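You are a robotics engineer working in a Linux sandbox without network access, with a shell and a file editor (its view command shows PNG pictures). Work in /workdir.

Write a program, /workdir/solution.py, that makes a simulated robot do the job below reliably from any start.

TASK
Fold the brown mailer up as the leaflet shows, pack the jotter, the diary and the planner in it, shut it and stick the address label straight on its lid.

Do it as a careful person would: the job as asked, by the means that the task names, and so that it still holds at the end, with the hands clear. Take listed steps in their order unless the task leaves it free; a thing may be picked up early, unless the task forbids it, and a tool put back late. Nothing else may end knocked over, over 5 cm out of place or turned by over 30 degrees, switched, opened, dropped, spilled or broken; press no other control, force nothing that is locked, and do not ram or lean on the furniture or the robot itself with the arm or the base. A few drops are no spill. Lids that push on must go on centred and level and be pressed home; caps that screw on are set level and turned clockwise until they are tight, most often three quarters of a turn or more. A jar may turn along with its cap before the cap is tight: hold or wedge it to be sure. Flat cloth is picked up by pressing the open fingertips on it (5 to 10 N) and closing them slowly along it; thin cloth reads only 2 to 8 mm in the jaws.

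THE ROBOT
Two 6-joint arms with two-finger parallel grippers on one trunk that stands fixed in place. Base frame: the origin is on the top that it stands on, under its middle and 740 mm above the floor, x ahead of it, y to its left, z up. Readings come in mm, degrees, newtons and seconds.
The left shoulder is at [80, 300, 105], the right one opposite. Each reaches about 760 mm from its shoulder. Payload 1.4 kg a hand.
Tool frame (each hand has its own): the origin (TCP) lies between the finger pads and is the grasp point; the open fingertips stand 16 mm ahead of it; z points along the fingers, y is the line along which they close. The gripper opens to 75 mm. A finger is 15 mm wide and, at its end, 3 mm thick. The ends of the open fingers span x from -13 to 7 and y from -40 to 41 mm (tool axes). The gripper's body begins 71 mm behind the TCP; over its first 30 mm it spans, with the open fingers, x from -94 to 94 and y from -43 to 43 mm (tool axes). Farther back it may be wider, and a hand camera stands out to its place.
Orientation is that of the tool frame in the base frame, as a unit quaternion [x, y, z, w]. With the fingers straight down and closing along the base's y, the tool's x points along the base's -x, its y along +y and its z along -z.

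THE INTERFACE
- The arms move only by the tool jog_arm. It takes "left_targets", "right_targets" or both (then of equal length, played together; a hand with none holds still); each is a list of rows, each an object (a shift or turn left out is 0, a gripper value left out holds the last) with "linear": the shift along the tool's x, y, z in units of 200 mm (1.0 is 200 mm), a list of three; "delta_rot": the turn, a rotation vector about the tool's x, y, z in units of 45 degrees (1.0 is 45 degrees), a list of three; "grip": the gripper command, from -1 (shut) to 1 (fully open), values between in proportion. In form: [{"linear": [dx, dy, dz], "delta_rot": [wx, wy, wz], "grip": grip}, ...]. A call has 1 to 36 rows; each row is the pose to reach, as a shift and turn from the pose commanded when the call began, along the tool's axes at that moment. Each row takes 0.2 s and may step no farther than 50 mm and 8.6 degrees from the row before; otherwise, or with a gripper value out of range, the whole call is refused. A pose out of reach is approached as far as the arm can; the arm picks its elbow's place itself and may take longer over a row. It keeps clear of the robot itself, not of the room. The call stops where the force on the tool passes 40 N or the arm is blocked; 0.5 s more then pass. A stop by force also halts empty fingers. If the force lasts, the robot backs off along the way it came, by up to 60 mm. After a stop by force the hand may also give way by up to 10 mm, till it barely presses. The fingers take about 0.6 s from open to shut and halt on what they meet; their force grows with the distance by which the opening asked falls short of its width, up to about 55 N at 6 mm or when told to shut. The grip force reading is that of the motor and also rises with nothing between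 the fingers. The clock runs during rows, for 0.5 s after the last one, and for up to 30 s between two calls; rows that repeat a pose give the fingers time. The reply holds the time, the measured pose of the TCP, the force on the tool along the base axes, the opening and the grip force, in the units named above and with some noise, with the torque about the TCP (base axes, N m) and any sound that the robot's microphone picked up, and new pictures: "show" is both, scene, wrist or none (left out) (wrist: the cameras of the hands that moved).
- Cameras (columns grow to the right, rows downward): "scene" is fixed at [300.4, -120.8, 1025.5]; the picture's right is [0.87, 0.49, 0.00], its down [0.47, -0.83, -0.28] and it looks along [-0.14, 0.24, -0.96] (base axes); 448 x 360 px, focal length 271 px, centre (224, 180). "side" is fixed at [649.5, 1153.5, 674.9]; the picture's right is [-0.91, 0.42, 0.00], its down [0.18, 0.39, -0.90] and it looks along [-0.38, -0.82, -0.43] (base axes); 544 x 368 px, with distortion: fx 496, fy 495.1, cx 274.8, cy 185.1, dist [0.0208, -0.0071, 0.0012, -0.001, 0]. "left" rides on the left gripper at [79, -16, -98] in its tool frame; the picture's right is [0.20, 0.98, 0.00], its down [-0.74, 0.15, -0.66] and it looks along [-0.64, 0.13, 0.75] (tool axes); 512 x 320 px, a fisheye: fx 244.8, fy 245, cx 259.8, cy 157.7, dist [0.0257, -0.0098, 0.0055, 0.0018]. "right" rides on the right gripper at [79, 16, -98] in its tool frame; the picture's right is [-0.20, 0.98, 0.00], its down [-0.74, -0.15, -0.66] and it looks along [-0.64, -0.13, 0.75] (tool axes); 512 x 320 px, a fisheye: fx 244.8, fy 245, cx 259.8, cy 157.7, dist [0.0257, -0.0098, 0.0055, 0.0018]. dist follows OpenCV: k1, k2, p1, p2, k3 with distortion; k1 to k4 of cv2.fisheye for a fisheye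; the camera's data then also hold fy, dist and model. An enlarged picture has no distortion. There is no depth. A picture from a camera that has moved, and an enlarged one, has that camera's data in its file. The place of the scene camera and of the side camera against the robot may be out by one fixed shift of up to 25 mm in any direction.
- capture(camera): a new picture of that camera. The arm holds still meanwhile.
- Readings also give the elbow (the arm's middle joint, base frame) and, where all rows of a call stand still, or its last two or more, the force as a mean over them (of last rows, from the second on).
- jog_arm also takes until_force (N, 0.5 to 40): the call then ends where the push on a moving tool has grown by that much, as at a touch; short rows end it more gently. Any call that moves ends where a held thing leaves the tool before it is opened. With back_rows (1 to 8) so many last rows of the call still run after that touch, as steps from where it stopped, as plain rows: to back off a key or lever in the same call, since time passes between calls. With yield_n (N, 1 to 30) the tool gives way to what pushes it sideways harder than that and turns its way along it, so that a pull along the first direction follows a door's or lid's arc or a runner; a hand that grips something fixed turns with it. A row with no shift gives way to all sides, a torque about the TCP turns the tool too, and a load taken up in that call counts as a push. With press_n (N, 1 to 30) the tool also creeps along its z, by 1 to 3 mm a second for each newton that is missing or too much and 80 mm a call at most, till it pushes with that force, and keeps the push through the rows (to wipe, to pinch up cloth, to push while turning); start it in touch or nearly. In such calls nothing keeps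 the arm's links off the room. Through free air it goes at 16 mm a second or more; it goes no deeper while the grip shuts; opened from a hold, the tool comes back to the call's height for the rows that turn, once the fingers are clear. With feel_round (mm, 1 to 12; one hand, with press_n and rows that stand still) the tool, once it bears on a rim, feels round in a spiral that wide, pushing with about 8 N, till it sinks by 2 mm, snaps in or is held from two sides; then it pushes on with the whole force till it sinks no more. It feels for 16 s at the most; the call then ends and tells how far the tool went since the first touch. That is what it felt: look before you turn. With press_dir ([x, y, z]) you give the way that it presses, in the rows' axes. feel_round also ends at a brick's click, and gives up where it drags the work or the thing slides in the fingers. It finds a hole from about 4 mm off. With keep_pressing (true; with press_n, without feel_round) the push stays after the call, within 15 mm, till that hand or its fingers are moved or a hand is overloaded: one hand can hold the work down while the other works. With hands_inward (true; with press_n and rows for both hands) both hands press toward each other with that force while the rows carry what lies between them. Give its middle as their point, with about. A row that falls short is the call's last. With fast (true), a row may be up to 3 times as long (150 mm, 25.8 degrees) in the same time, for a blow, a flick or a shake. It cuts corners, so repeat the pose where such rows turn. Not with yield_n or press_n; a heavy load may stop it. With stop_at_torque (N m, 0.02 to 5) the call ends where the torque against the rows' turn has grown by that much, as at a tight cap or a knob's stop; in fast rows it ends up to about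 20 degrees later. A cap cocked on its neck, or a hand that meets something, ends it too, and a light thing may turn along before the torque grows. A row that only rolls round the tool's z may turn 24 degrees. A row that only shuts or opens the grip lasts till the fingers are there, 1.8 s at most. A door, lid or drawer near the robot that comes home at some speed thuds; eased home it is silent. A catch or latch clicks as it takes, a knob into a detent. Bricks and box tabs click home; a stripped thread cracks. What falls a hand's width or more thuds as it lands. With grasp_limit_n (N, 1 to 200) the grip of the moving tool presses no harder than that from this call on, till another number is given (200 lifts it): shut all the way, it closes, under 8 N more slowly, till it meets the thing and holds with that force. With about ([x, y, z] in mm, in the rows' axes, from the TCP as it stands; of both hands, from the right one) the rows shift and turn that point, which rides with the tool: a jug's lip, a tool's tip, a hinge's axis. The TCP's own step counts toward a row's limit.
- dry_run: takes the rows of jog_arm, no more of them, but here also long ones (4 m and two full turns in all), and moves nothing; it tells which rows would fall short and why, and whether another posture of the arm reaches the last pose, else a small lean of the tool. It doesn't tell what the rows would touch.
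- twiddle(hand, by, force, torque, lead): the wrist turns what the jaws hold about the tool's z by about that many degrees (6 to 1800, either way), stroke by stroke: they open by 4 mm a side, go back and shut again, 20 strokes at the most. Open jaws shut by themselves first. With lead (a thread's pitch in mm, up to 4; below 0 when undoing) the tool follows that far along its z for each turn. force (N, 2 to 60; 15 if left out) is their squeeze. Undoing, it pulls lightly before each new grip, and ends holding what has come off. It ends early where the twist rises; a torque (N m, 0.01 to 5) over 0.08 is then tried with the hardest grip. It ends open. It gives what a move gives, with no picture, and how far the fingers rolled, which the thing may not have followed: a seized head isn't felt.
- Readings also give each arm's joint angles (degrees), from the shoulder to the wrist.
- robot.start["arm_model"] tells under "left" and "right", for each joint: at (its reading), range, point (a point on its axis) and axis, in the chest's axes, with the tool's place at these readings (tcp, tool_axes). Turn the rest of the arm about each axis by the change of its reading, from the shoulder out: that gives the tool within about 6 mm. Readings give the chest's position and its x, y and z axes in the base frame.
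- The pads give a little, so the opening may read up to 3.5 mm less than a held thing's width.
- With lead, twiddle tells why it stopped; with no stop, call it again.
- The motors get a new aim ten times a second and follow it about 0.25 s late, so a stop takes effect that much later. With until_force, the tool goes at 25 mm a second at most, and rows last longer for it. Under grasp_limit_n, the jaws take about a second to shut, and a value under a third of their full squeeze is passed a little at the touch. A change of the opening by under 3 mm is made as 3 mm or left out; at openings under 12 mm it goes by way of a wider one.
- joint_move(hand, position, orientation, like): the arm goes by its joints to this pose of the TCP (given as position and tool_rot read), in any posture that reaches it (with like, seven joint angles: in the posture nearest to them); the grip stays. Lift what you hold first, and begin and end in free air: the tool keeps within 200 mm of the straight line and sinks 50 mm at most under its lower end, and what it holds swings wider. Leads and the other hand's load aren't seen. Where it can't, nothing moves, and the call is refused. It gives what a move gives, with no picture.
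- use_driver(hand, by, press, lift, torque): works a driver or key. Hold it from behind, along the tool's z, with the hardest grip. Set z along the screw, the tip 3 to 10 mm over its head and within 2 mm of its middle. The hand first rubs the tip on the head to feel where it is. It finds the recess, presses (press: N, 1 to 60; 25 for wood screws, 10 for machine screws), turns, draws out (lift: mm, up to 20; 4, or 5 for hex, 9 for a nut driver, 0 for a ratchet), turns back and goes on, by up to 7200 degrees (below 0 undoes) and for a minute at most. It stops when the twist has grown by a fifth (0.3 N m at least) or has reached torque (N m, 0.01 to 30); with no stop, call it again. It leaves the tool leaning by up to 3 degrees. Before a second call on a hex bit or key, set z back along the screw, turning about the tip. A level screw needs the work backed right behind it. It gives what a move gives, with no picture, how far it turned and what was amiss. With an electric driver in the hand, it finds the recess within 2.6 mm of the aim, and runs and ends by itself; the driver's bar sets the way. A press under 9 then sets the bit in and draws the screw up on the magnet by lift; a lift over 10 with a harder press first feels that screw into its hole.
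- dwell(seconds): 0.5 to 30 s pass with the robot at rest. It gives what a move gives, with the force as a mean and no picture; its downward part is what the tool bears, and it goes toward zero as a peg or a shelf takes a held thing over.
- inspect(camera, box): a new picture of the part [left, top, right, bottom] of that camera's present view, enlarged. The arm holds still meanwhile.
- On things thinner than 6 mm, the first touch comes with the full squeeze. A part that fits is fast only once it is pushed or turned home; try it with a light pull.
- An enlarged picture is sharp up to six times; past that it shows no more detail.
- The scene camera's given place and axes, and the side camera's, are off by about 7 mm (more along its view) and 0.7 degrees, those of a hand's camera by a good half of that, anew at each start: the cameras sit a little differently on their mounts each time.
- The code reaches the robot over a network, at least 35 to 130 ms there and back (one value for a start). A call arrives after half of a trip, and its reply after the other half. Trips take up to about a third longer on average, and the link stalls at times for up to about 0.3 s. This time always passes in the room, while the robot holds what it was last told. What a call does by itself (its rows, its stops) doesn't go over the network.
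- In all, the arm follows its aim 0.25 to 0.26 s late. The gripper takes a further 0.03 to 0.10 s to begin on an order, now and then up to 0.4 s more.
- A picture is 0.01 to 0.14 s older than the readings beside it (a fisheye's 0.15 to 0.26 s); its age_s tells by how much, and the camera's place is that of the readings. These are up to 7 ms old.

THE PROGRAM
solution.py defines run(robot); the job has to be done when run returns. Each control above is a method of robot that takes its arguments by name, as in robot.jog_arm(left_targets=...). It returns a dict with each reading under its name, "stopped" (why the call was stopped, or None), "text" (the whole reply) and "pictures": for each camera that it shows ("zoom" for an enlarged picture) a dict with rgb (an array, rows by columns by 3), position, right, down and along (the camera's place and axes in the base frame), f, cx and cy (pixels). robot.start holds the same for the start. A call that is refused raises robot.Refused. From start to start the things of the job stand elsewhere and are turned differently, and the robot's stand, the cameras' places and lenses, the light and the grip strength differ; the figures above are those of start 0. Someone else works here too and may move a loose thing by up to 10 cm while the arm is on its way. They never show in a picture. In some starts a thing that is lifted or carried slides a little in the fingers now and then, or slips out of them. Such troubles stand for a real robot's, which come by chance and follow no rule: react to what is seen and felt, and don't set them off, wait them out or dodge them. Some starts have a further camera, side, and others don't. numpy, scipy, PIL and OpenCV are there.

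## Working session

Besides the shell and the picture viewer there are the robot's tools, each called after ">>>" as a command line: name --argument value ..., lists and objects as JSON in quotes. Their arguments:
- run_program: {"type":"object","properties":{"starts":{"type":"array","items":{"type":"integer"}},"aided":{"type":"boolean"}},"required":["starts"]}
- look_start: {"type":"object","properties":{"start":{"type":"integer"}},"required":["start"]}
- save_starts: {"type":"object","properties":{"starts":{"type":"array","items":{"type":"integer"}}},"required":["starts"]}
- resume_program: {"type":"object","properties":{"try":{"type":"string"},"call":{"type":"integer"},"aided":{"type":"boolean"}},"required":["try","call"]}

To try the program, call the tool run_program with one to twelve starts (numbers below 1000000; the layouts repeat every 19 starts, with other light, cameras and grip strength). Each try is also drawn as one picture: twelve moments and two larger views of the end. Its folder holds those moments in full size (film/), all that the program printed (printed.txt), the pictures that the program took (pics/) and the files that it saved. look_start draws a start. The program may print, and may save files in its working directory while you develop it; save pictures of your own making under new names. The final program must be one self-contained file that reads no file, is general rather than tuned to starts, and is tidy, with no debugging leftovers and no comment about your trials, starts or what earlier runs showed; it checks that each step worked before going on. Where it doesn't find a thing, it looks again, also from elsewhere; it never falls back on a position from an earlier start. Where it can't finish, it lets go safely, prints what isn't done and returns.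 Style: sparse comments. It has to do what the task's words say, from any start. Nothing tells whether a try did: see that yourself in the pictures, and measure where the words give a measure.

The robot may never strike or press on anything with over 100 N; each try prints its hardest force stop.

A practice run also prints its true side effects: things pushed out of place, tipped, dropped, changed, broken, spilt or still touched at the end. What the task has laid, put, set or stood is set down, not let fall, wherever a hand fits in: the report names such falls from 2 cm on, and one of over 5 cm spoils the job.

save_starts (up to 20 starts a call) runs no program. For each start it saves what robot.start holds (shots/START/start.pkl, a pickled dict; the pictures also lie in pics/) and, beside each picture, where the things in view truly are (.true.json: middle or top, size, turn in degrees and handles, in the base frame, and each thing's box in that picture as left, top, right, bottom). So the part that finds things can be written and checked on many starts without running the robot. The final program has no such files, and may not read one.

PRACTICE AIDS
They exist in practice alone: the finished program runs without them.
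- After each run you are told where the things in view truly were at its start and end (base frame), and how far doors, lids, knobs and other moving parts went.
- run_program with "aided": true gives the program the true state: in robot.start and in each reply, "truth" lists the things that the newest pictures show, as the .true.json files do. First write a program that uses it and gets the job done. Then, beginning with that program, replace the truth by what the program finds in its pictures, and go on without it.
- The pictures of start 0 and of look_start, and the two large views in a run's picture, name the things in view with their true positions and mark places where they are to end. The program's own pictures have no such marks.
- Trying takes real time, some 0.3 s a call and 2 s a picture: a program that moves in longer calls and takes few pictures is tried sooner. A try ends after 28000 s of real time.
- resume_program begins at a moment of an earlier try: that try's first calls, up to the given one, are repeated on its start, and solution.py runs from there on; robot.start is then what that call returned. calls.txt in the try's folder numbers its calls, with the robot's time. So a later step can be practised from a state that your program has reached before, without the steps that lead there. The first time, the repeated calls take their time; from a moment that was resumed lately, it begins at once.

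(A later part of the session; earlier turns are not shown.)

```bash
cd /workdir && cat src/job.py
```

```text
SIGN = {1: '+', -1: '-'}
LOCKED = {'outer': 90, 'top': 81, 'inner': 98, 'front ear': 90, 'back ear': 90}
LABEL_PLACE = flat_pose(0, 0, 180, 65.5)


def panel(M, name, **folds):
    return panel_poses(M, folds)[name]


def level(M):
    return flat_pose(*M[:2, 3], yaw_of(M))


def label_pinch(az, dip, height=0.0):
    return tip_at((33, -18, height), toward(az, 90 - dip, 90), (-2, 0, 10))


class Job(Rig):
    def __init__(self, robot):
        super().__init__(robot)
        self.M, self.folds, self.creases, self.filled = None, {}, set(), False
        self.edge, self.books, self.drawn, self.clutter, self.label, self.pinch = None, {}, [], [], None, None
        self.hold, self.held, self.jaws, self.borne = None, None, 60, 0

    def solids(self, low=True, mailer=True):
        """What the arms keep clear of: the post, the leaflet stands, the bench's other things and the work itself."""
        I, edge = np.eye(4), self.edge or 420
        out = [post((0, 0), 30, 1500), post((0, 0), 48, 100), block(pose((-72, 0, 0), rot(EY, -25)), (-400, 0), (-900, 900), -40, 400),
               block(I, (edge - 215 if self.edge else 130, edge - 185), (-900, -338), 0, 205)]
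        if low:
            out += [block(I, (-400, edge), (-900, 900), -40, 0), block(I, (-400, edge), (-900, -170), 0, 35)]
        if self.label is None:
            out.append(block(I, (-400, edge), (390, 900), 0, 80))
        else:
            out.append(block(self.label, (-103, 17), FEEDER[2:], -75, 0))
        out += [block(T, (-27, 27), (-43, 43), 0, 16) for T in self.books.values()] + [post(p, 22, 36) for p in self.clutter]
        if mailer and self.M is not None:
            out += [prism(T, PANELS[name][3], 0, CARD) for name, T in panel_poses(self.M, self.folds).items()]
        return out

    def room(self, arm, path, opening, low=True):
        """How far a path keeps from the joints' limits and from all but the mailer."""
        q, margin = arm.solve(path)
        return min(2 * margin.min(), arm.clearance(q, self.solids(low, False), opening, alone=not low).min())

    def rest(self, arm):
        G = pose((470, 540, 190), toward(30, 35)) if arm is self.left else pose((500, -270, 190), toward(4, 35))
        if gap(arm.T, G)[0] > 25:
            arm.travel(G)

    def wait(self, seconds):
        self.call('dwell', seconds=seconds)

    def picture(self, border):
        view = self.eyes.scene(np.vstack([apply(T, CORNERS[name]) for name, T in panel_poses(self.M, self.folds).items()]), border)
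        if self.filled:
            view.card = np.clip(np.linalg.norm(view.tint, axis=2) / 0.09 - 1, 0, 1)
            cv2.drawContours(view.card, cv2.findContours(np.uint8(view.card > 0.6), cv2.RETR_EXTERNAL, cv2.CHAIN_APPROX_SIMPLE)[0], -1, 1, -1)
        return view

    def look(self, *free, far=False, tilted=False):
        """Finds the mailer anew, from farther and with the arms out of the way if need be. The creases named may have turned far."""
        loose = {**dict.fromkeys(free, 12), **dict.fromkeys(sorted(self.creases - set(free)), 3)}
        loose, fits = {name: spread for name, spread in loose.items() if name in self.creases}, []
        for wide in (far, True, True):
            slack = ((60, 60) if wide else (15, 15)) + ((2, 2, 3) if tilted else (0, 0, 0)) + (15 if wide else 6,)
            fits.append(fit_mailer(self.picture(130 if wide else 25), self.M if tilted else level(self.M), self.folds, slack, loose))
            if fits[-1][0] < 0.2:
                break
            for arm in self.arms if wide else ():
                if not arm.bears:
                    self.rest(arm)
        self.miss, M, folds = min(fits, key=lambda fit: fit[0])
        if self.miss > 0.35:
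            raise Trouble('the mailer does not look as it should')
        self.M, self.folds = M, folds
        if 'lid' in self.creases:
            folds['lid'] = np.clip(folds['lid'], -13, 3)
        if self.left.bears:
            self.left.goal = shift(self.left.goal, (self.left.T - self.left.goal)[:3, 3] * (1, 1, 0))

    def in_place(self):
        """Whether the mailer still lies where it was seen."""
        view = self.picture(40)
        miss, (less, M, _) = misfit(view, self.M, self.folds), fit_mailer(view, self.M, self.folds, (15, 15, 0, 0, 0, 6), {})
        self.note('in place', miss * 100, less * 100, gap(M, self.M)[0])
        return miss < 0.4 and (miss < less + 0.05 or gap(M, self.M)[0] < 9)

    def approach(self, arm, place, width):
        """Takes the hand to place(), and follows if the mailer is moved meanwhile."""
        for _ in range(4):
            arm.travel(arm.eased(place()), width)
            if self.in_place():
                return
            self.rest(arm)
            self.look(far=True)
        raise Trouble('the mailer does not stay in place')

    def survey(self):
        """Finds the blank, then learns from it how far the arms and cameras are out."""
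        for _ in range(3):
            self.rest(self.left)
            self.find_blank()
            if self.calibrate():
                return
        raise Trouble('the blank is not to be seen')

    def calibrate(self):
        """False if the blank was not seen well, or was moved meanwhile."""
        eyes = self.eyes
        view = eyes.scene(apply(self.M, [(x, y, 0) for x in (-297, 124) for y in (-236, 236)]), 10)
        M = self.M
        scene = refine(view, lambda u: (nudged(view.T, u * SCENE_ERRORS), M, {}), np.zeros(6), (12, 8, 4, 3))[1]
        sights, u = [], np.zeros(43)
        for arm in self.arms:
            for G in eyes.viewpoints(arm, M[:3, 3], 8):
                try:
                    arm.travel(G)
                except Trouble:
                    continue
                seen = eyes.hand(arm)

                def state(v):
                    return nudged(seen.T, v * (15, 15, 15, 4, 4, 4)), M, {}

                edges = refine(seen, state, align(seen, state, 6))[1]
                if edges.good > max(70, 0.7 * edges.expected):
                    sights.append(edges)
            self.rest(arm)
        M, before = self.M, refine(view, lambda u: (view.T, M @ flat_pose(*u * 9), {}), np.zeros(3))[0] * 9
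        view = self.picture(10)
        _, after, _ = fit_mailer(view, M, {}, (15, 15, 0, 0, 0, 6), {})
        self.note('moved', gap(after, M @ flat_pose(*before)), misfit(view, after, {}) * 100)
        if max(gap(after, M @ flat_pose(*before))) > 2.5 or misfit(view, after, {}) > 0.2 or len(sights) < 8:
            return False
        u, self.M = eyes.adjust(M, scene, sights, u)
        for arm in self.arms:
            arm.goal = arm.T
        for e in sights:
            e.view.T = eyes.camera(e.view.arm, e.view.q)
        self.edge = eyes.table_edge([e.view for e in sights])
        self.note('calibration', len(sights), self.edge)
        return True

    def find_blank(self):
        view = self.eyes.scene()
        best = None
        for yaw in (-25, 0, 25):
            def state(u):
                return view.T, flat_pose(*(vec(230, 170, yaw) + u * (80, 80, 20))), {}
            u, edges = refine(view, state, align(view, state, 3, (10, 4)), (6, 4))
            if best is None or edges.good > best[0]:
                best = edges.good, state(u)[1]
        self.M = best[1]

    def spot(self, view, name, near, reach, least):
        return spot_book(view, name, near, reach, least, [T for other, T in self.books.items() if other != name])

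    def find_book(self, name):
        """Looks over the whole bench: from above, then through each hand."""
        def views():
            yield self.eyes.scene([(x, y, 0) for x in (-40, 390) for y in (-520, 160)])
            for arm in self.arms:
                self.rest(arm)
            yield self.eyes.scene()
            yield from self.eyes.peer(self.right, [(self.edge - 60, -380, 0), (200, -200, 0), (70, -130, 0)])
            self.rest(self.right)
            yield from self.eyes.peer(self.left, [(260, 100, 0), (70, 120, 0)])

        for view in views():
            T = self.spot(view, name, flat_pose(170, -90, 0), 440, 0.35)
            self.note('find', name, spot_book.score, self.book_error(name, T))
            if T is not None and -70 < T[0, 3] < self.edge + 20:
                self.books[name] = T
                return
        raise Trouble(f'the {name} is not to be seen')

    def book_grasp(self, name, berth):
        """An arm and its pose across the book, upright and central if that may be. None if no hand fits."""
        T, ways = self.books.pop(name), []
        for arm, az, lean, along in product(self.arms, (90, -90), (0, 15, -15, 30, -30), (0, 18, -18)):
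            G = T @ tip_at((0, along, 3 + abs(lean) / 10), toward(az, lean))
            room = self.room(arm, [G, arm.eased(shift(G, (0, 0, 60)))], 75, False)
            cost = 25 * (lean != 0) + abs(lean) / 3 + abs(along) / 4 + abs(arm.solve(G)[0][5]) / 30 + 45 * (arm is self.left)
            if room > berth:
                ways.append((min(room, 14) * 3 - cost, arm, G))
        self.books[name] = T
        return max(ways, key=lambda way: way[0])[1:] if ways else None

    def draw_out(self, name):
        """Where no fingers fit beside the book, their tips on its cover draw it into the open."""
        T, ways = self.books.pop(name), []
        fixtures, clutter = [post((0, 0), 50, 20)] + self.feet, [post(p, 30, 36) for p in self.clutter + [(0, 0)]]
        for aside in (0, 30, -30, 60, -60, 90, -90):
            way = 80 * rot(EZ, aside) @ unit(vec(200, -60, 0) - T[:3, 3])
            if T[0, 3] + way[0] > self.edge - 25:
                continue
            swept = np.vstack([moved(shift(T, t * way), BOOK_BALLS) for t in (0.5, 0.75, 1)])
            free = min(solid_gaps(fixtures, swept[:len(BOOK_BALLS)]).min(), 3 * solid_gaps(clutter, swept).min())
            for arm, y, az, (lean, roll) in product(self.arms, (0, -22, 22, -33, 33), range(0, 360, 30), [(0, 0), *product((25, 45), (0, 90, -90))]):
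                G = tip_at(apply(T, (0, y, BOOK[2] + 2 + lean / 8)), toward(az, lean, roll))
                path = [arm.eased(shift(G, (0, 0, 30)))] + [shift(G, t * way) for t in np.linspace(0, 1, 5)]
                if arm.solve(path)[1].min() > 1:
                    room = self.room(arm, path, 14, False)
                    cost = abs(y) / 8 + abs(aside) / 10 + lean / 3 + 10 * sum(np.all(gap(G, P) < vec(15, 35)) for P in self.drawn)
                    ways.append((min(room, 12) + 2 * min(room - 5, 0) + min(free, 0) - cost, arm, [G, shift(G, way)]))
        self.books[name] = T
        if not ways:
            raise Trouble(f'the {name} is out of reach')
        _, arm, path = max(ways, key=lambda way: way[0])
        self.drawn.append(path[0])
        self.rest(arm.other)
        with suppress(Trouble):
            self.stroke(arm, path, 14, 6)
            self.books[name] = shift(T, 0.8 * (path[1] - path[0])[:3, 3])

    def view_book(self, name):
        was = self.books[name]
        arm = self.right if was[1, 3] < 40 else self.left
        self.rest(arm.other)
        for view in self.eyes.peer(arm, [was[:3, 3]]):
            T = self.spot(view, name, was, 90, 0.45)
            self.note('view', name, spot_book.score, self.book_error(name, T))
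            self.books[name] = was if T is None else T

    def sight_book(self, name, berth):
        """Brings a hand over the book, and makes sure through its camera that the book is still there."""
        for _ in range(10):
            if name not in self.books:
                self.find_book(name)
            grasp = self.book_grasp(name, berth)
            if not grasp:
                self.view_book(name)
                if not self.book_grasp(name, berth):
                    self.draw_out(name)
                continue
            arm, G = grasp
            self.rest(arm.other)
            arm.travel(arm.eased(shift(G, (0, 0, 60))), 75)
            was = self.books.pop(name)
            T = self.spot(self.eyes.hand(arm), name, was, 130, 0.55)
            self.note('sight', name, spot_book.score, T is not None and (inv(was) @ T)[:2, 3], self.book_error(name, T))
            if T is not None:
                self.books[name] = T @ flat_pose(0, 0, 180 * round(yaw_of(inv(was) @ T) / 180))
                grasp = self.book_grasp(name, berth)
                if gap(was, T)[0] < 30 and grasp and grasp[0] is arm:
                    return grasp
        raise Trouble(f'the {name} is not to be found under the hand')

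    def carry_path(self, arm, G, end, height, approach):
        """A level way over the table that keeps its distance; the last stretch comes along the approach, unturned."""
        turn = (arm.solve(end)[0] - arm.solve(G)[0]) @ (arm.kin.sign[0], 0, 0, 0, 0, arm.kin.sign[2])
        turn += wrap(yaw_of(end @ inv(G)) - turn)
        first, last, solids, ways = G[:2, 3], end[:2, 3] - approach, self.solids() + [post(p, 22, 90) for p in self.clutter], []
        for via in [(first + last) / 2] + [vec(x, y) for x in (140, 190, 240, 290) for y in range(-330, 151, 80)]:
            legs = np.linalg.norm(via - first), np.linalg.norm(last - via)
            path = [arm.eased(pose((*p, height + 19), rot(EZ, turn * t) @ G[:3, :3]))
                    for p, t in ((first, 0), (via, legs[0] / (sum(legs) + 1)), (last, 1), (end[:2, 3], 1))]
            q, margin = arm.solve(stepped(path[:3], 25, 12))
            room = np.minimum(arm.clearance(q, solids, BOOK[0]), 25)
            ways.append((min(margin.min(), 3) * 50 + room.min() * 20 + room.mean() * 10 - sum(legs), path))
        return max(ways, key=lambda way: way[0])[1]

    def carry_book(self, name, arm, G, target, height, approach=(0, 0), ready=lambda: True):
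        """False if the book was missed, lost on the way, or brought back."""
        hold = inv(self.books.pop(name)) @ G
        end = max((target @ flat_pose(0, 0, a) @ hold for a in (0, 180)),
                  key=lambda P: min(self.room(arm, [P, arm.eased(shift(P, (0, 0, height)))], 60, False), 14) - abs(arm.solve(P)[0][5]) / 30)
        arm.travel(arm.eased(shift(G, (0, 0, 45))))
        path = [G]
        try:
            arm.line(G, step=6)
            if arm.T[2, 3] < G[2, 3] + 6 and abs(arm.grip(0) - BOOK[0]) < 5:
                arm.load, arm.bears = moved(inv(hold), BOOK_BALLS), True
                path += stepped([G, *self.carry_path(arm, G, end, height, approach)], 15, 6)
                arm.follow(path[1:], hold=1)
                arm.settle()
                if not ready():
                    raise Trouble('the place has moved')
                arm.line(end, step=7)
                if arm.opening > 45:
                    self.books[name] = target
        except Trouble:
            if arm.bears and arm.opening > 45:
                arm.back_along(path)
        arm.load, arm.bears = arm.load[:0], False
        arm.grip(60 if name in self.books else min(75, arm.opening + 15))
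        arm.line(arm.eased(shift(arm.goal, (0, 0, max(0, height + 19 - arm.goal[2, 3])))))
< truncated lines 290-615 >
..., back=88 if s < 0 else 90)
        self.creases -= {name + tag for name in LOCKED} | ({'front'} if s > 0 else set())
        arm.line(shift(arm.goal, (0, 0, 88)))
        self.let_go()
        self.rest(arm)
        self.look('lid')

    def set_for_packing(self):
        self.jaws, self.filled = 29, True
        self.take_front(-70, 15, 89)
        self.move_box(flat_pose(275, 80, -155))
        self.let_go()
        self.rest(self.left)

    def pack(self, name, layer):
        def place():
            self.rest(self.right)
            self.look('lid')
            return level(self.M) @ flat_pose(3, 0, 0, CARD + BOOK[2] * layer + 1)

        P = place()
        for _ in range(6):
            arm, G = self.sight_book(name, 5)
            if arm is self.left or G[2, 2] > -0.99:
                self.park(name)
                continue
            packed = self.carry_book(name, arm, G, P, 85, -55 * P[:2, 0], self.in_place)
            P = place()
            T = self.spot(self.eyes.scene([P[:3, 3]], 250), name, P, 60, 0.45)
            self.note('packed', name, spot_book.score, T is not None and where(inv(P) @ T))
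            if T is not None:
                self.books[name] = T
                packed = (np.abs(apply(inv(P) @ T, BOOK_BALLS[:, :3])).max(0) < (46, 72, 20)).all()
            if packed:
                return
        raise Trouble(f'the {name} is not packed')

    def fold_tuck(self):
        arm = self.right
        self.rest(arm)
        self.look()
        self.take_front(-70, 15, 89)
        self.move_box(flat_pose(275, 150, 152))
        self.bear_down()

        def at(a, lid):
            K = crease_frame(self.M, {**self.folds, 'lid': lid}, 'tuck')
            return K @ pose(R=rot(EZ, a)) @ pose((38, 0, 73), rot(EY, -85) @ aim(-EX, y=EY))

        self.pinch_panel(arm, lambda: at(0, self.folds['lid']), 50, 45, 'lid')
        lid = self.folds['lid']
        arm.follow([at(a, np.interp(a, (60, 130), (lid, -24))) for a in range(5, 136, 5)])
        self.wait(15)
        arm.follow([at(a, np.interp(a, (80, 130), (6, -24))) for a in range(130, 79, -5)])
        arm.grip(30)
        arm.withdraw(50)
        self.folds.update(tuck=77, lid=-2)

    def squeeze(self, s):
        """One finger brings the wing round, the other backs the lid, until the two lie flat on each other."""
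        arm, name = self.right, 'wing' + SIGN[s]

        def at(a, give=0.0):
            r = np.interp(a, (60, 170), (reach, 32))
            tip = rot(EZ, a) @ vec(r, -1.5, 0)
            span = tip + vec(np.interp(a, (45, 90, 135, 180), (22, 25, 32, r)), 1.5, 0)
            width, lean = min(float(np.linalg.norm(span)), 68), min(42 if s > 0 else 56, 90 - heading(span))
            R = rot(EZ, -lean) @ rot(EY, 5 if s > 0 else -9) @ aim(-EX, y=s * EY)
            return crease_frame(self.M, self.folds, name) @ tip_at(tip + (0, give, -s * 180), R, (-2, s * width / 2, 16)), width

        def sweep(angles, give, **how):
            arm.follow(*map(list, zip(*(at(a, np.interp(a, (0, 20, 50, 105), (0, give, give, 0))) for a in angles))), **how)

        for reach, give in ((43, 12), (40, 9), (45, 15)):
            self.look()
            G, width = at(-22)
            arm.travel(G @ pose((0, 0, -45)), width)
            arm.line(G, step=10)
            sweep(range(-22, 66, 5), give, hold=1)
            sweep(range(65, 176, 5), give, hold=2)
            folded = 3.7 < arm.grip(0) < 11
            self.wait(25 if folded else 0.5)
            sweep(range(170, 69, -10), 0, hold=1)
            arm.withdraw(60)
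            if folded:
                self.folds[name] = 104
                return
            self.rest(arm)
        raise Trouble('a wing of the lid does not fold')

    def fold_wing(self, s):
        self.rest(self.right)
        if s > 0:
            self.take_front(1, 0, 89)
            self.move_box(flat_pose(280, 140, 135))
        else:
            self.move_box(flat_pose(290, 130, 75), flat_pose(275, 145, 10))
        self.bear_down()
        self.squeeze(s)

    def set_for_closing(self):
        self.rest(self.right)
        self.move_box(flat_pose(292, 150, 25))
        self.let_go()
        self.rest(self.left)

    def swing_lid(self):
        """One finger swings the lid down while the other keeps the tuck bent in."""
        arm, rest = self.left, np.clip(self.folds['lid'], -6, 3)

        def at(lid, tuck=114, width=None):
            K = crease_frame(self.M, {**self.folds, 'lid': lid}, 'tuck')
            lean = np.interp(lid, (5, 68, 78, 96), (30, 41, 66, 100)) + 0.42 * (114 - tuck)
            tip, out = vec(0.25 * (114 - tuck) - 36, -1.5, 0), rot(EZ, tuck) @ -EY
            width = width or (1.5 - out @ tip) / (out @ rot(EZ, -lean) @ EY)
            tip -= np.interp(tuck, (66, 85), (0, 6)) * np.interp(lid, (50, 70), (1, 0.3)) * rot(EZ, -25) @ EX
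            return K @ tip_at(tip, rot(EZ, -lean) @ rot(EY, -33) @ aim(-EX, y=EY), (-2, -width / 2, 16)), width

        def play(steps, **how):
            arm.follow(*map(list, zip(*steps)), **how)

        if self.folds['lid'] < 30:
            self.approach(arm, lambda: at(rest - 3, 64, 75)[0] @ pose((0, 0, -40)), 75)
            arm.line(at(rest - 3, 64, 75)[0], step=10)
            play([at(rest + (a - 66) / 5, a) for a in range(66, 115, 3)], hold=1)
            play(map(at, [*range(12, 69, 3), *range(68, 79, 2)]))
        else:
            self.approach(arm, lambda: shift(at(80, width=46)[0], (0, 0, 65)), 46)
        play([at(a, width=46) for a in range(80, 97, 2)], hold=3)
        self.wait(20)
        arm.line(shift(arm.goal, (0, 0, 15)), step=3)
        arm.line(shift(arm.goal, (0, 0, 50)), step=8)

    def shut(self):
        self.look()
        for _ in range(4):
            self.swing_lid()
            self.folds.update(lid=91, tuck=88)
            self.creases.clear()
            self.rest(self.left)
            self.look()
            lid = self.lid_angle()
            self.note('lid', lid)
            if lid > 83:
                return
            self.folds.update(lid=lid, tuck=76)
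            if lid < 30:
                self.take_front(1, 0, 89)
                self.set_for_closing()
                self.look()
        raise Trouble('the lid does not stay shut')

    def lid_angle(self):
        """Seen through the right hand's camera, from low down."""
        views = list(self.eyes.peer(self.right, [self.M[:3, 3] + (0, 0, 60)], (66, 76), 10))
        self.rest(self.right)
        fits = [fit_mailer(view, self.M, {**self.folds, 'lid': lid}, (3, 3, 1.5, 0, 0, 1), {'lid': 12}) for view in views for lid in (91, 65, 10)]
        if not fits:
            raise Trouble('the lid is not to be seen')
        return min(fits, key=lambda fit: fit[0])[2]['lid']

    def find_label(self):
        arm = self.left

        def views():
            bench = [(x, y, 75) for x in (-40, 390) for y in (370, 700)]
            for G in pose((330, 170, 210), toward(-25, 30)), pose((420, 250, 190), toward(-8, 30)):
                arm.travel(G)
                yield self.eyes.scene(bench, margin=25)
            yield from self.eyes.peer(arm, [(250, 500, 75), (120, 580, 75)])

        for view in views():
            T = spot_label(view, flat_pose(190, 560, 0, 75), 210, 60, [FEEDER], 0.5)
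            if T is not None:
                self.label = T
                closer = spot_label(self.eyes.scene([T[:3, 3]], 90), T, 12, 6, [FEEDER], 0.5)
                self.label = T if closer is None else closer
                self.note('label', spot_label.score, self.label_error())
                return
        raise Trouble('the label is not to be seen')

    def label_grasp(self):
        """The flattest pinch of the label's free corner: the fingers' azimuth, and the hand's pose on the label."""
        def worth(az, dip):
            G = self.label @ label_pinch(az, dip)
            return min(self.room(self.left, [G @ pose((0, 0, -35)), G, shift(G, (0, 0, 70))], 24), 3) * 10 - dip - az / 10

        return max(((az, dip) for az in range(80, 151, 5) for dip in range(10, 31, 3)), key=lambda p: worth(*p))

    def turn_box(self):
        """Pushes the shut box round to where the left hand can lay the label on it."""
        self.find_label()
        arm, az = self.left, self.label_grasp()[0]

        def turned(a):
            return level(self.M) @ hinge(vec(0, -113 * np.sign(a), 0), EZ, a)

        def worth(a):
            G = turned(a) @ LABEL_PLACE @ label_pinch(az, 28, 8)
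            return min(self.room(arm, [G, G @ pose((0, 0, -30)), shift(G, (0, 0, 45))], 12), 20) - abs(a) / 5

        for _ in range(5):
            self.look()
            turn = max(range(-60, 61, 3), key=worth)
            self.note('turn', turn, worth(turn), worth(0))
            if worth(0) > worth(turn) - 6:
                return
            places = [level(self.M) @ flat_pose(16, 0, 0)] + [turned(a) for a in np.linspace(0, turn + 3 * np.sign(turn), 8)]
            ways = [[T @ tip_at((64, np.sign(turn) * 80, 45), toward(180, 12, roll)) for T in places] for roll in (90, 135, 180, -135, -90)]
            path = max(ways, key=lambda way: self.room(arm, way + [shift(way[-1], (0, 0, 45))], 0))
            arm.travel(arm.eased(shift(path[0], (0, 0, 45))), 0)
            arm.line(*path, step=8, hold=2)
            self.M = places[-1]
            away = shift(path[-1], 14 * self.M[:3, 0])
            arm.line(away, arm.eased(shift(away, (0, 0, 50))))

    def held_label(self):
        """How the label has slid in the left hand, or None if it is not there."""
        arm = self.left
        near = arm.T @ inv(label_pinch(self.pinch[0], 0))
        T = spot_label(self.eyes.scene([near[:3, 3]], 90), near, 14, 12, [], 0.25)
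        self.note('held label', spot_label.score, T is not None and where(inv(near) @ T))
        if T is not None:
            return inv(near) @ T if np.any(gap(near, T) > vec(9, 3.5)) else np.eye(4)

    def pick_label(self):
        arm = self.left
        for _ in range(4):
            self.pinch = self.label_grasp()
            G = self.label @ label_pinch(*self.pinch)
            arm.travel(shift(G, (0, 0, 70)), 24)
            T = spot_label(self.eyes.hand(arm), self.label, 30, 12, [FEEDER], 0.4)
            self.note('label close', spot_label.score, T is not None and where(inv(self.label) @ T))
            if T is not None and gap(self.label, T)[0] < 14:
                arm.travel(shift(G @ pose((0, 0, -35)), (0, 0, 12)))
                arm.line(G @ pose((0, 0, -30)), G, step=8)
                arm.settle()
                arm.grip(0)
                arm.line(shift(G, (0, 0, 20)), step=3)
                arm.line(shift(G, 20 * self.label[:3, 0] + (0, 0, 70)), step=5)
                return
            self.rest(arm)
            self.find_label()
        raise Trouble('the label is not to be found under the hand')

    def dab(self, arm, P, **how):
        arm.line(arm.goal, shift(P, (0, 0, 7)), shift(P, (0, 0, 1)), step=8)
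        arm.follow([arm.goal] * 6, press_n=5, **how)
        arm.told = arm.shown

    def lay_label(self):
        """The right fingertips hold the label down while the left finger slides out from under it."""
        arm, other, az = self.left, self.right, self.pinch[0]
        self.look()
        self.approach(arm, lambda: level(self.M) @ LABEL_PLACE @ label_pinch(az, 28, 45), None)
        arm.settle()
        held = self.held_label()
        if held is None:
            raise Trouble('the label is not in the fingers')
        L = level(self.M) @ LABEL_PLACE
        ahead = L[:3, :3] @ rot(EZ, az) @ EX
        G = shift(L @ inv(held) @ label_pinch(az, 28, 9), 2 * ahead)
        arm.line(shift(G, (0, 0, 30)))
        arm.settle()
        arm.line(G, step=4)
        ways = [tip_at(apply(L, (-12, 12, 0)), toward(a, lean, roll)) for a in range(60, 151, 15) for lean in (15, 30) for roll in (0, 45)]
        P = max(ways, key=lambda P: self.room(other, [P, P @ pose((0, 0, -35))], 0))
        other.travel(P @ pose((0, 0, -40)), 0)
        self.dab(other, P, keep_pressing=True)
        arm.line(shift(G, (0, 0, 3)), width=12, hold=3)
        arm.line(shift(arm.goal, -30 * ahead), step=3)
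        arm.line(shift(arm.goal, (0, 0, 40)))
        other.line(shift(P, (0, 0, 30)))
        self.rest(other)
        self.rest(arm)

    def press_label(self):
        self.look()
        L = level(self.M) @ LABEL_PLACE
        places = [apply(L, (x, y * (-1) ** i, 0)) for i, x in enumerate(np.linspace(-34, 34, 5)) for y in (24, 8, -8, -24)]
        ways = [(arm, [tip_at(p, toward(az, lean)) for p in places]) for lean in (0, 15, 30) for arm in self.arms for az in range(-90, 91, 30)]
        arm, spots = max(ways, key=lambda way: min(self.room(way[0], way[1] + [shift(P, (0, 0, 35)) for P in way[1]], 0, False), 12))
        arm.travel(shift(spots[0], (0, 0, 35)), 0)
        for P in spots:
            self.dab(arm, P)
            arm.goal = shift(P, (0, 0, 7))
        arm.line(shift(arm.goal, (0, 0, 35)))
        self.rest(arm)
        self.look()
        L = level(self.M) @ LABEL_PLACE
        T = spot_label(self.picture(10), L, 40, 30, [], 0.25)
        self.note('stuck', spot_label.score, T is not None and where(inv(L) @ T))

    def recover(self):
        """Frees the hands, except one that still holds the mailer, and looks where that is."""
        holding = self.left.bears and self.left.opening > 1
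        for arm in (self.right,) if holding else self.arms:
            arm.bears, arm.load = False, arm.load[:0]
            with suppress(Trouble):
                arm.grip(min(75, arm.opening + 20))
                arm.withdraw(40)
            with suppress(Trouble):
                self.rest(arm)

    def attempt(self, step, *args):
        for last in (False, False, True):
            try:
                return step(*args)
            except Trouble as trouble:
                self.note('TROUBLE', str(trouble)[:200])
                if last:
                    raise
                self.recover()
                if self.edge:
                    self.look(far=True)

    def steps(self):
        yield self.survey,
        yield self.clear_table,
        yield self.rest, self.right
        yield self.raise_front,
        yield self.set_front,
        yield self.raise_back,
        for s in (-1, 1):
            yield self.hold_for, s
            yield self.fold_ear, s, 'back'
            yield self.fold_ear, s, 'front'
            yield self.raise_flap, s
            yield self.right_back, s
            yield self.roll_side, s
        yield self.set_for_packing,
        for layer, name in enumerate(COVERS):
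            yield self.pack, name, layer
        yield self.fold_tuck,
        yield self.fold_wing, 1
        yield self.fold_wing, -1
        yield self.set_for_closing,
        yield self.shut,
        yield self.turn_box,
        yield self.pick_label,
        yield self.lay_label,
        yield self.press_label,
```

```bash
cd /workdir && sed -n 288,620p src/job.py
```

```text
        arm.grip(60 if name in self.books else min(75, arm.opening + 15))
        arm.line(arm.eased(shift(arm.goal, (0, 0, max(0, height + 19 - arm.goal[2, 3])))))
        return name in self.books

    def park(self, name):
        """Lays the book aside, at the right; the left hand passes on what only it can reach."""
        spot = flat_pose(self.edge - 48, -226 - 96 * list(COVERS).index(name), 0)
        for berth in (9, 9, 15, 15, 15, 15):
            arm, G = self.sight_book(name, berth)
            if self.carry_book(name, arm, G, spot if arm is self.right else flat_pose(210, -50, 45), 45) and arm is self.right:
                return
        raise Trouble(f'the {name} cannot be moved')

    def find_clutter(self):
        """Something small and dark may stand where the books are carried."""
        middle = flat_pose(self.edge - 150, -275, 0, 17)

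        def views():
            self.right.travel(pose((290, 30, 170), toward(55, 25)))
            yield self.eyes.scene([middle[:3, 3]], 150, 15)
            yield from self.eyes.peer(self.right, [middle[:3, 3]])

        for view in views():
            dark, T = match(view, -view.light, middle, (-12, 12, -12, 12), [(-36, 36, -36, 36)], 90, [0], 3, 9)
            self.note('clutter', dark, T is not None and T[:2, 3], self.thing('spare roller') and apply(self.gauge, self.thing('spare roller')['centre']))
            if dark > 0.5:
                return self.clutter.append(T[:3, 3])

    def clear_table(self):
        for name in COVERS:
            self.find_book(name)
        self.find_clutter()
        for name in sorted(COVERS, key=lambda name: -self.books[name][0, 3]):
            self.park(name)
        self.rest(self.right)

    def stroke(self, arm, path, width, force):
        """Moves the fingertips along the table, pressing."""
        arm.travel(arm.eased(shift(path[0], (0, 0, 30))), width)
        try:
            arm.line(path[0], step=10)
            arm.follow([path[0]] * 5 + stepped(path, 8, 3), hold=2, press_n=force, press_dir=(-path[0][2, :3]).tolist())
            away = vec(0, 0, 35)
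        except Trouble:
            away = (path[0] - arm.T)[:3, 3] / 2 + (0, 0, 35)
        arm.told, arm.goal = arm.shown, arm.T
        arm.line(arm.eased(shift(arm.T, away)))

    def slide_blank(self):
        """Turns the flat blank by its edge and draws it forward until the front wall juts over the table's edge."""
        for _ in range(20):
            self.look(far=True)
            M, turn = self.M, wrap(-22 - yaw_of(self.M))
            side = -np.sign(turn)
            if abs(turn) > 5:
                way = vec(self.edge - 25 - apply(M, (68, -205, 0))[0], 150 - M[1, 3], 0)
            else:
                way = vec(self.edge + 34, 37, 0) - apply(M, (124, -72, 0))
            if abs(turn) > 5 and -15 < way[0] < 60 and abs(way[1]) < 80:
                path, turn = [pose(apply(M, (side * 68, -205, 17)), toward(60, 0))], np.clip(turn, -24, 24)
                for t in np.linspace(0, 1, 8):
                    path.append(shift(path[-1], -side * (16 + abs(turn) / 0.18) / 8 * rot(EZ, t * turn) @ M[:3, 0]))
                self.rest(self.left)
                self.stroke(self.right, path, 0, 2)
                self.rest(self.right)
            elif abs(way[0]) > 5 or abs(way[1]) > 20:
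                way[1] *= abs(way[1]) > 12
                far = np.linalg.norm(way)
                way *= (min(1.15 * far, 120) + min(19, 10 + far)) / far
                spots = [pose(apply(M, (x, y, CARD + 17)), toward(0, 0, roll)) for y in (0, -35, -70) for x in (-15, 20) for roll in (90, -90)]
                G = max(spots, key=lambda G: min(self.room(self.left, [G, shift(G, way)], 75, False), 15))
                self.stroke(self.left, [G, shift(G, way)], 75, 11)
            else:
                return self.rest(self.left)
        raise Trouble('the blank does not follow the fingers')

    def raise_front(self):
        arm, hold = self.right, pose((112, -72, CARD / 2), aim(rot(EZ, 133) @ EX, y=EZ))

        def at(a):
            return shift(panel(self.M, 'front', front=a) @ hold, (0, 0, min(4, a / 15)))

        for _ in range(3):
            self.slide_blank()
            first = max(25, round(self.folds.get('front', 0)))
            arm.travel(at(first) @ pose((0, 0, -45)), 75)
            if self.in_place():
                arm.line(at(first), step=10)
                if arm.grip(0) > 1:
                    arm.follow([at(a) for a in range(first + 5, 121, 5)], hold=15)
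                    arm.follow([at(a) for a in range(115, 69, -5)])
                    self.folds['front'] = 63
                    self.creases |= {'front', 'front ear+', 'front ear-'}
                arm.grip(50)
                arm.withdraw()
            self.rest(arm)
            self.look('front')
            if self.folds.get('front', 0) > 45:
                return
        raise Trouble('the front wall does not stay up')

    def take_front(self, y, lean, angle):
        """The left hand takes the front wall from above; self.held is its pose on that wall."""
        arm, self.hold = self.left, (y, lean, angle)
        if arm.bears:
            self.let_go()
            self.look()
        self.held = pose((104, y, CARD / 2), aim(rot(EZ, 180 + np.sign(y) * lean) @ EX, x=np.sign(y) * EY))

        def slack():
            return (self.holder_pose(self.M) - self.holder_pose(self.M, angle))[:3, 3] * (1, 1, 0)

        def grasp():
            return shift(self.holder_pose(self.M, angle), slack())

        for _ in range(3):
            self.M = level(self.M)
            self.approach(arm, lambda: grasp() @ pose((0, 0, -55)), self.jaws)
            with suppress(Trouble):
                arm.line(grasp(), step=10)
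                if 1 < arm.grip(0) < 8:
                    self.M, self.folds['front'], self.borne, arm.bears = shift(self.M, slack()), angle, 0, True
                    return
            self.let_go()
            self.rest(arm)
            self.look('front')
        raise Trouble('the front wall is not between the fingers')

    def holder_pose(self, M, angle=None):
        return panel(M, 'front', front=self.folds['front'] if angle is None else angle) @ self.held

    def move_box(self, *goals, lift=2):
        """Moves the box by its front wall, and takes that again if it slips."""
        arm = self.left
        for _ in range(3):
            if not arm.bears:
                self.take_front(*self.hold)
            path, hand = stepped([self.M, *goals], 10, 4), inv(self.M) @ shift(arm.goal, (0, 0, self.borne))
            try:
                arm.follow([shift(M @ hand, (0, 0, lift)) for M in path] + [path[-1] @ hand], hold=1)
                self.M, self.borne = goals[-1], 0
                return
            except Trouble:
                if arm.opening > 1:
                    raise
            self.M = level(arm.T @ inv(hand))
            self.let_go()
            self.look(far=True)
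            goals = path[int(np.argmin([sum(gap(M, self.M)) for M in path])):]
        raise Trouble('the box keeps slipping')

    def let_go(self):
        self.left.bears = False
        self.left.grip(self.jaws - 8)
        self.left.withdraw(55)

    def set_front(self):
        self.take_front(45, 12, 80)
        self.move_box(flat_pose(352, 138, 0))
        self.left.follow([shift(self.holder_pose(self.M, a), (0, 0, 2)) for a in range(85, 156, 5)])
        self.wait(25)
        self.left.follow([self.holder_pose(self.M, a) for a in range(150, 89, -5)])
        self.folds.update({'front': 90, 'front ear+': -14, 'front ear-': -14})

    def pinch_panel(self, arm, place, width, run, *free, **how):
        for _ in range(3):
            self.look(*free, **how)
            with suppress(Trouble):
                arm.travel(place() @ pose((0, 0, -run)), width)
                arm.line(place(), step=10)
                if arm.grip(0) > 1:
                    return
                arm.grip(width)
                arm.withdraw(run)
            self.rest(arm)
            width = 70
        raise Trouble('the card is not between the fingers')

    def raise_back(self):
        arm, M = self.right, self.M
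        self.move_box(M @ hinge(vec(0, 236, 0), -EX, 20), lift=0)
        self.M, self.folds['front'] = shift(self.M @ hinge(vec(59, 0, 0), EY, -6), (0, 0, -4)), 84
        hold = pose((-103, -133, CARD / 2), aim(rot(EZ, 67) @ EX, x=EX))
        self.pinch_panel(arm, lambda: panel(self.M, 'back ear-', **self.folds) @ hold, 55, 32, tilted=True)
        self.let_go()
        self.left.travel(pose((220, 720, 230), toward(70, 35)))

        def box(t, pitch):
            return M @ flat_pose(-72 * t, -6 - 12 * t, -12 * t) @ hinge(vec(59, 0, 0), EY, pitch)

        def at(a, t, pitch):
            return panel(box(t, pitch), 'back ear-', **{'back': a, 'back ear-': np.interp(a, (122, 165), (0, -36))}) @ hold

        arm.line(at(0, 0, 34), step=8, turn=4)
        arm.follow([at(a, min(1, a / 70), np.interp(a, (0, 90), (34, 22))) for a in range(5, 166, 4)], hold=3)
        self.wait(30)
        arm.follow([at(a, 1, np.interp(a, (90, 120), (6, 22))) for a in range(160, 89, -5)], hold=1)
        arm.grip(40)
        arm.withdraw()
        self.M = M @ flat_pose(-80, -13, -6)
        self.folds.update(front=87, back=85, lid=-6)
        self.creases |= {'back', 'lid', 'back ear-', 'back ear+'}
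        self.rest(arm)
        self.look('back', 'lid', 'front')
        if min(self.folds['back'], self.folds['front']) < 70:
            raise Trouble('the front and back walls do not stay up')
        self.folds.update(back=84, lid=self.folds['lid'] + self.folds['back'] - 84)
        self.creases.remove('back')

    def hold_for(self, s):
        self.rest(self.right)
        self.take_front(*(78, 22, 86) if s < 0 else (-68, 22, 89))
        if s < 0:
            self.move_box(flat_pose(275, 145, 5))
        else:
            tip = hinge(vec(0, -100, 0), EX, 4)
            self.move_box(self.M @ tip, flat_pose(290, 110, -100) @ tip, flat_pose(305, 110, -150) @ tip,
                          flat_pose(275, 160, 168) @ tip, flat_pose(275, 160, 168))
        self.bear_down()

    def bear_down(self):
        self.left.settle()
        self.left.line(shift(self.left.goal, (0, 0, self.borne - 2)))
        self.borne = 2

    def regrip(self, angle):
        """The wall turns a little between the pads whenever they bear the box."""
        self.left.grip(30)
        self.look('front', 'outer-', 'outer+')
        self.M, self.folds['front'], self.borne = level(self.M), angle, 0
        self.left.line(self.holder_pose(self.M))
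        self.left.settle()
        self.left.grip(0)
        self.bear_down()

    def fold_ear(self, s, end):
        arm, name = self.right, f'{end} ear{SIGN[s]}'
        self.look()
        x, first, last = (-99, vec(80, 60, 70), vec(135, 50, 20)) if end == 'back' else (95, vec(95, 45, 0), vec(62, 50, -12))
        wall = self.folds[end]

        def at(a):
            az, lean, roll = first + (last - first) * max(a, 0) / 165
            folds = {name: a, end: np.interp(a, (90, 160), (wall, min(wall, 68) if end == 'back' and s < 0 else wall - 2))}
            p = apply(panel(self.M, name, **folds), (x, s * 136, -4))
            return tip_at(p, self.M[:3, :3] @ toward(-s * az, lean, -s * roll))

        arm.travel(at(-30) @ pose((0, 0, -50)), 0)
        arm.line(at(-30), step=10)
        arm.follow([at(a) for a in range(-22, 169, 10)])
        self.wait(20)
        arm.follow([at(a) for a in range(155, 49, -15)])
        arm.withdraw(70)
        self.folds.update({name: 97, end: min(wall, 68) if end == 'back' and s < 0 else wall})

    def right_back(self, s):
        """Folding its ear has pushed the back wall outward: a push on the wing sets it upright again."""
        arm = self.right

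        def at(a, off):
            p = apply(panel(self.M, 'back', back=a), (-190, s * 122, -off))
            return tip_at(p, self.M[:3, :3] @ (toward(70, 50, 45) if s < 0 else toward(-90, 62, 45)))

        self.move_box(flat_pose(275, 145, 5) if s < 0 else flat_pose(275, 150, 170))
        self.look()
        start = at(self.folds['back'] - 8, 9)
        arm.travel(start @ pose((0, 0, -45)), 0)
        arm.line(start, at(80, 3), at(97, 3), step=10, hold=3)
        arm.line(at(76, 9), at(76, 9) @ pose((0, 0, -45)))
        self.folds['back'] = 85 if s < 0 else 90
        if s < 0:
            self.rest(arm)
            self.move_box(flat_pose(265, 155, -35))
        self.regrip(90)

    def raise_flap(self, s):
        """The left hand tips the box so that the right fingers get under the side flap and lift it."""
        arm, M = self.right, flat_pose(275, 145, 5) if s < 0 else flat_pose(275, 160, 182)

        def at(u, z, lean):
            return M @ tip_at((0, s * (98 + u), z), rot(EX, -s * lean) @ aim(-EZ, x=s * EX))

        self.move_box(M, M @ hinge(vec(0, -s * (236 if s < 0 else 100), 0), s * EX, 11 if s < 0 else 14))
        arm.travel(at(170, 60, 58), 0)
        arm.line(at(165, 36, 58), at(100, 34, 58), step=10)
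        self.move_box(M, lift=0)
        arc = [at(105 * math.cos(a), 105 * math.sin(a), 60 - 6 * a) for a in np.radians(range(23, 96, 6))]
        arm.follow(arc, hold=15)
        arm.follow(arc[:1:-2] + [at(125, 80, 58)])
        self.folds['outer' + SIGN[s]] = 46
        self.creases.add('outer' + SIGN[s])
        self.look('outer' + SIGN[s])
        if self.folds['outer' + SIGN[s]] < 25:
            raise Trouble('the side flap does not stay up')

    def roll_side(self, s):
        self.look()
        arm, M, tag = self.right, level(self.M), SIGN[s]

        def at(u, z, lean, width):
            R = rot(EX, -s * lean) @ rot(EY, np.interp(lean, (15, 58), (19, 30))) @ aim(-EZ, x=EX)
            return M @ tip_at((6, s * (98 + u), z), R, (-2, -s * np.sign(R[1, 1]) * width / 2, 16))

        def rolled(phi):
            c, n = math.cos(math.radians(phi)), math.sin(math.radians(phi))
            inner = vec(-6.5 * phi / 180, 66.8) + np.interp(phi, (40, 150), (30, 44)) * vec(-n, c) + 1.5 * vec(c, n)
            span = inner - vec(1.5, np.interp(phi, (45, 90, 135, 180), (45, 42, 33, 22.8)))
            width = float(np.linalg.norm(span))
            return at(*inner, min(58, heading(span * (-1, 1))), width), width

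        arc = [at(105 * math.cos(a), 105 * math.sin(a), 58 - 5 * a, 0) for a in np.radians(range(35, 96, 6))]
        arm.travel(arc[0], 0)
        arm.follow(arc, hold=1)
        self.folds['outer' + tag], self.heard = 88, ''
        widths = [10, 20, 30, 40, 50, 52, 52]
        arm.follow([at(-9, 104 - w / 8, 50 + w / 8, w) for w in widths], widths)
        for first, squeeze in ((20, 12), (165, 17), (145, 12), (165, 20), (110, 12), (145, 17), (110, 20)):
            with suppress(Trouble):
                arm.follow(*zip(*map(rolled, range(first, 181, 5))), grasp_limit_n=200)
                arm.grip(0)
                arm.grip(0, grasp_limit_n=squeeze, hold=3)
                arm.line(shift(arm.goal, (0, 0, -18)), step=2, hold=1)
            arm.grip(20, grasp_limit_n=200)
            if self.heard.count('click') > 1:
                break
        else:
            raise Trouble('the tabs of a side wall do not click home')
        self.folds.update({name + tag: angle for name, angle in LOCKED.items()}, front=89, back=88 if s < 0 else 90)
        self.creases -= {name + tag for name in LOCKED} | ({'front'} if s > 0 else set())
        arm.line(shift(arm.goal, (0, 0, 88)))
        self.let_go()
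        self.rest(arm)
        self.look('lid')
```

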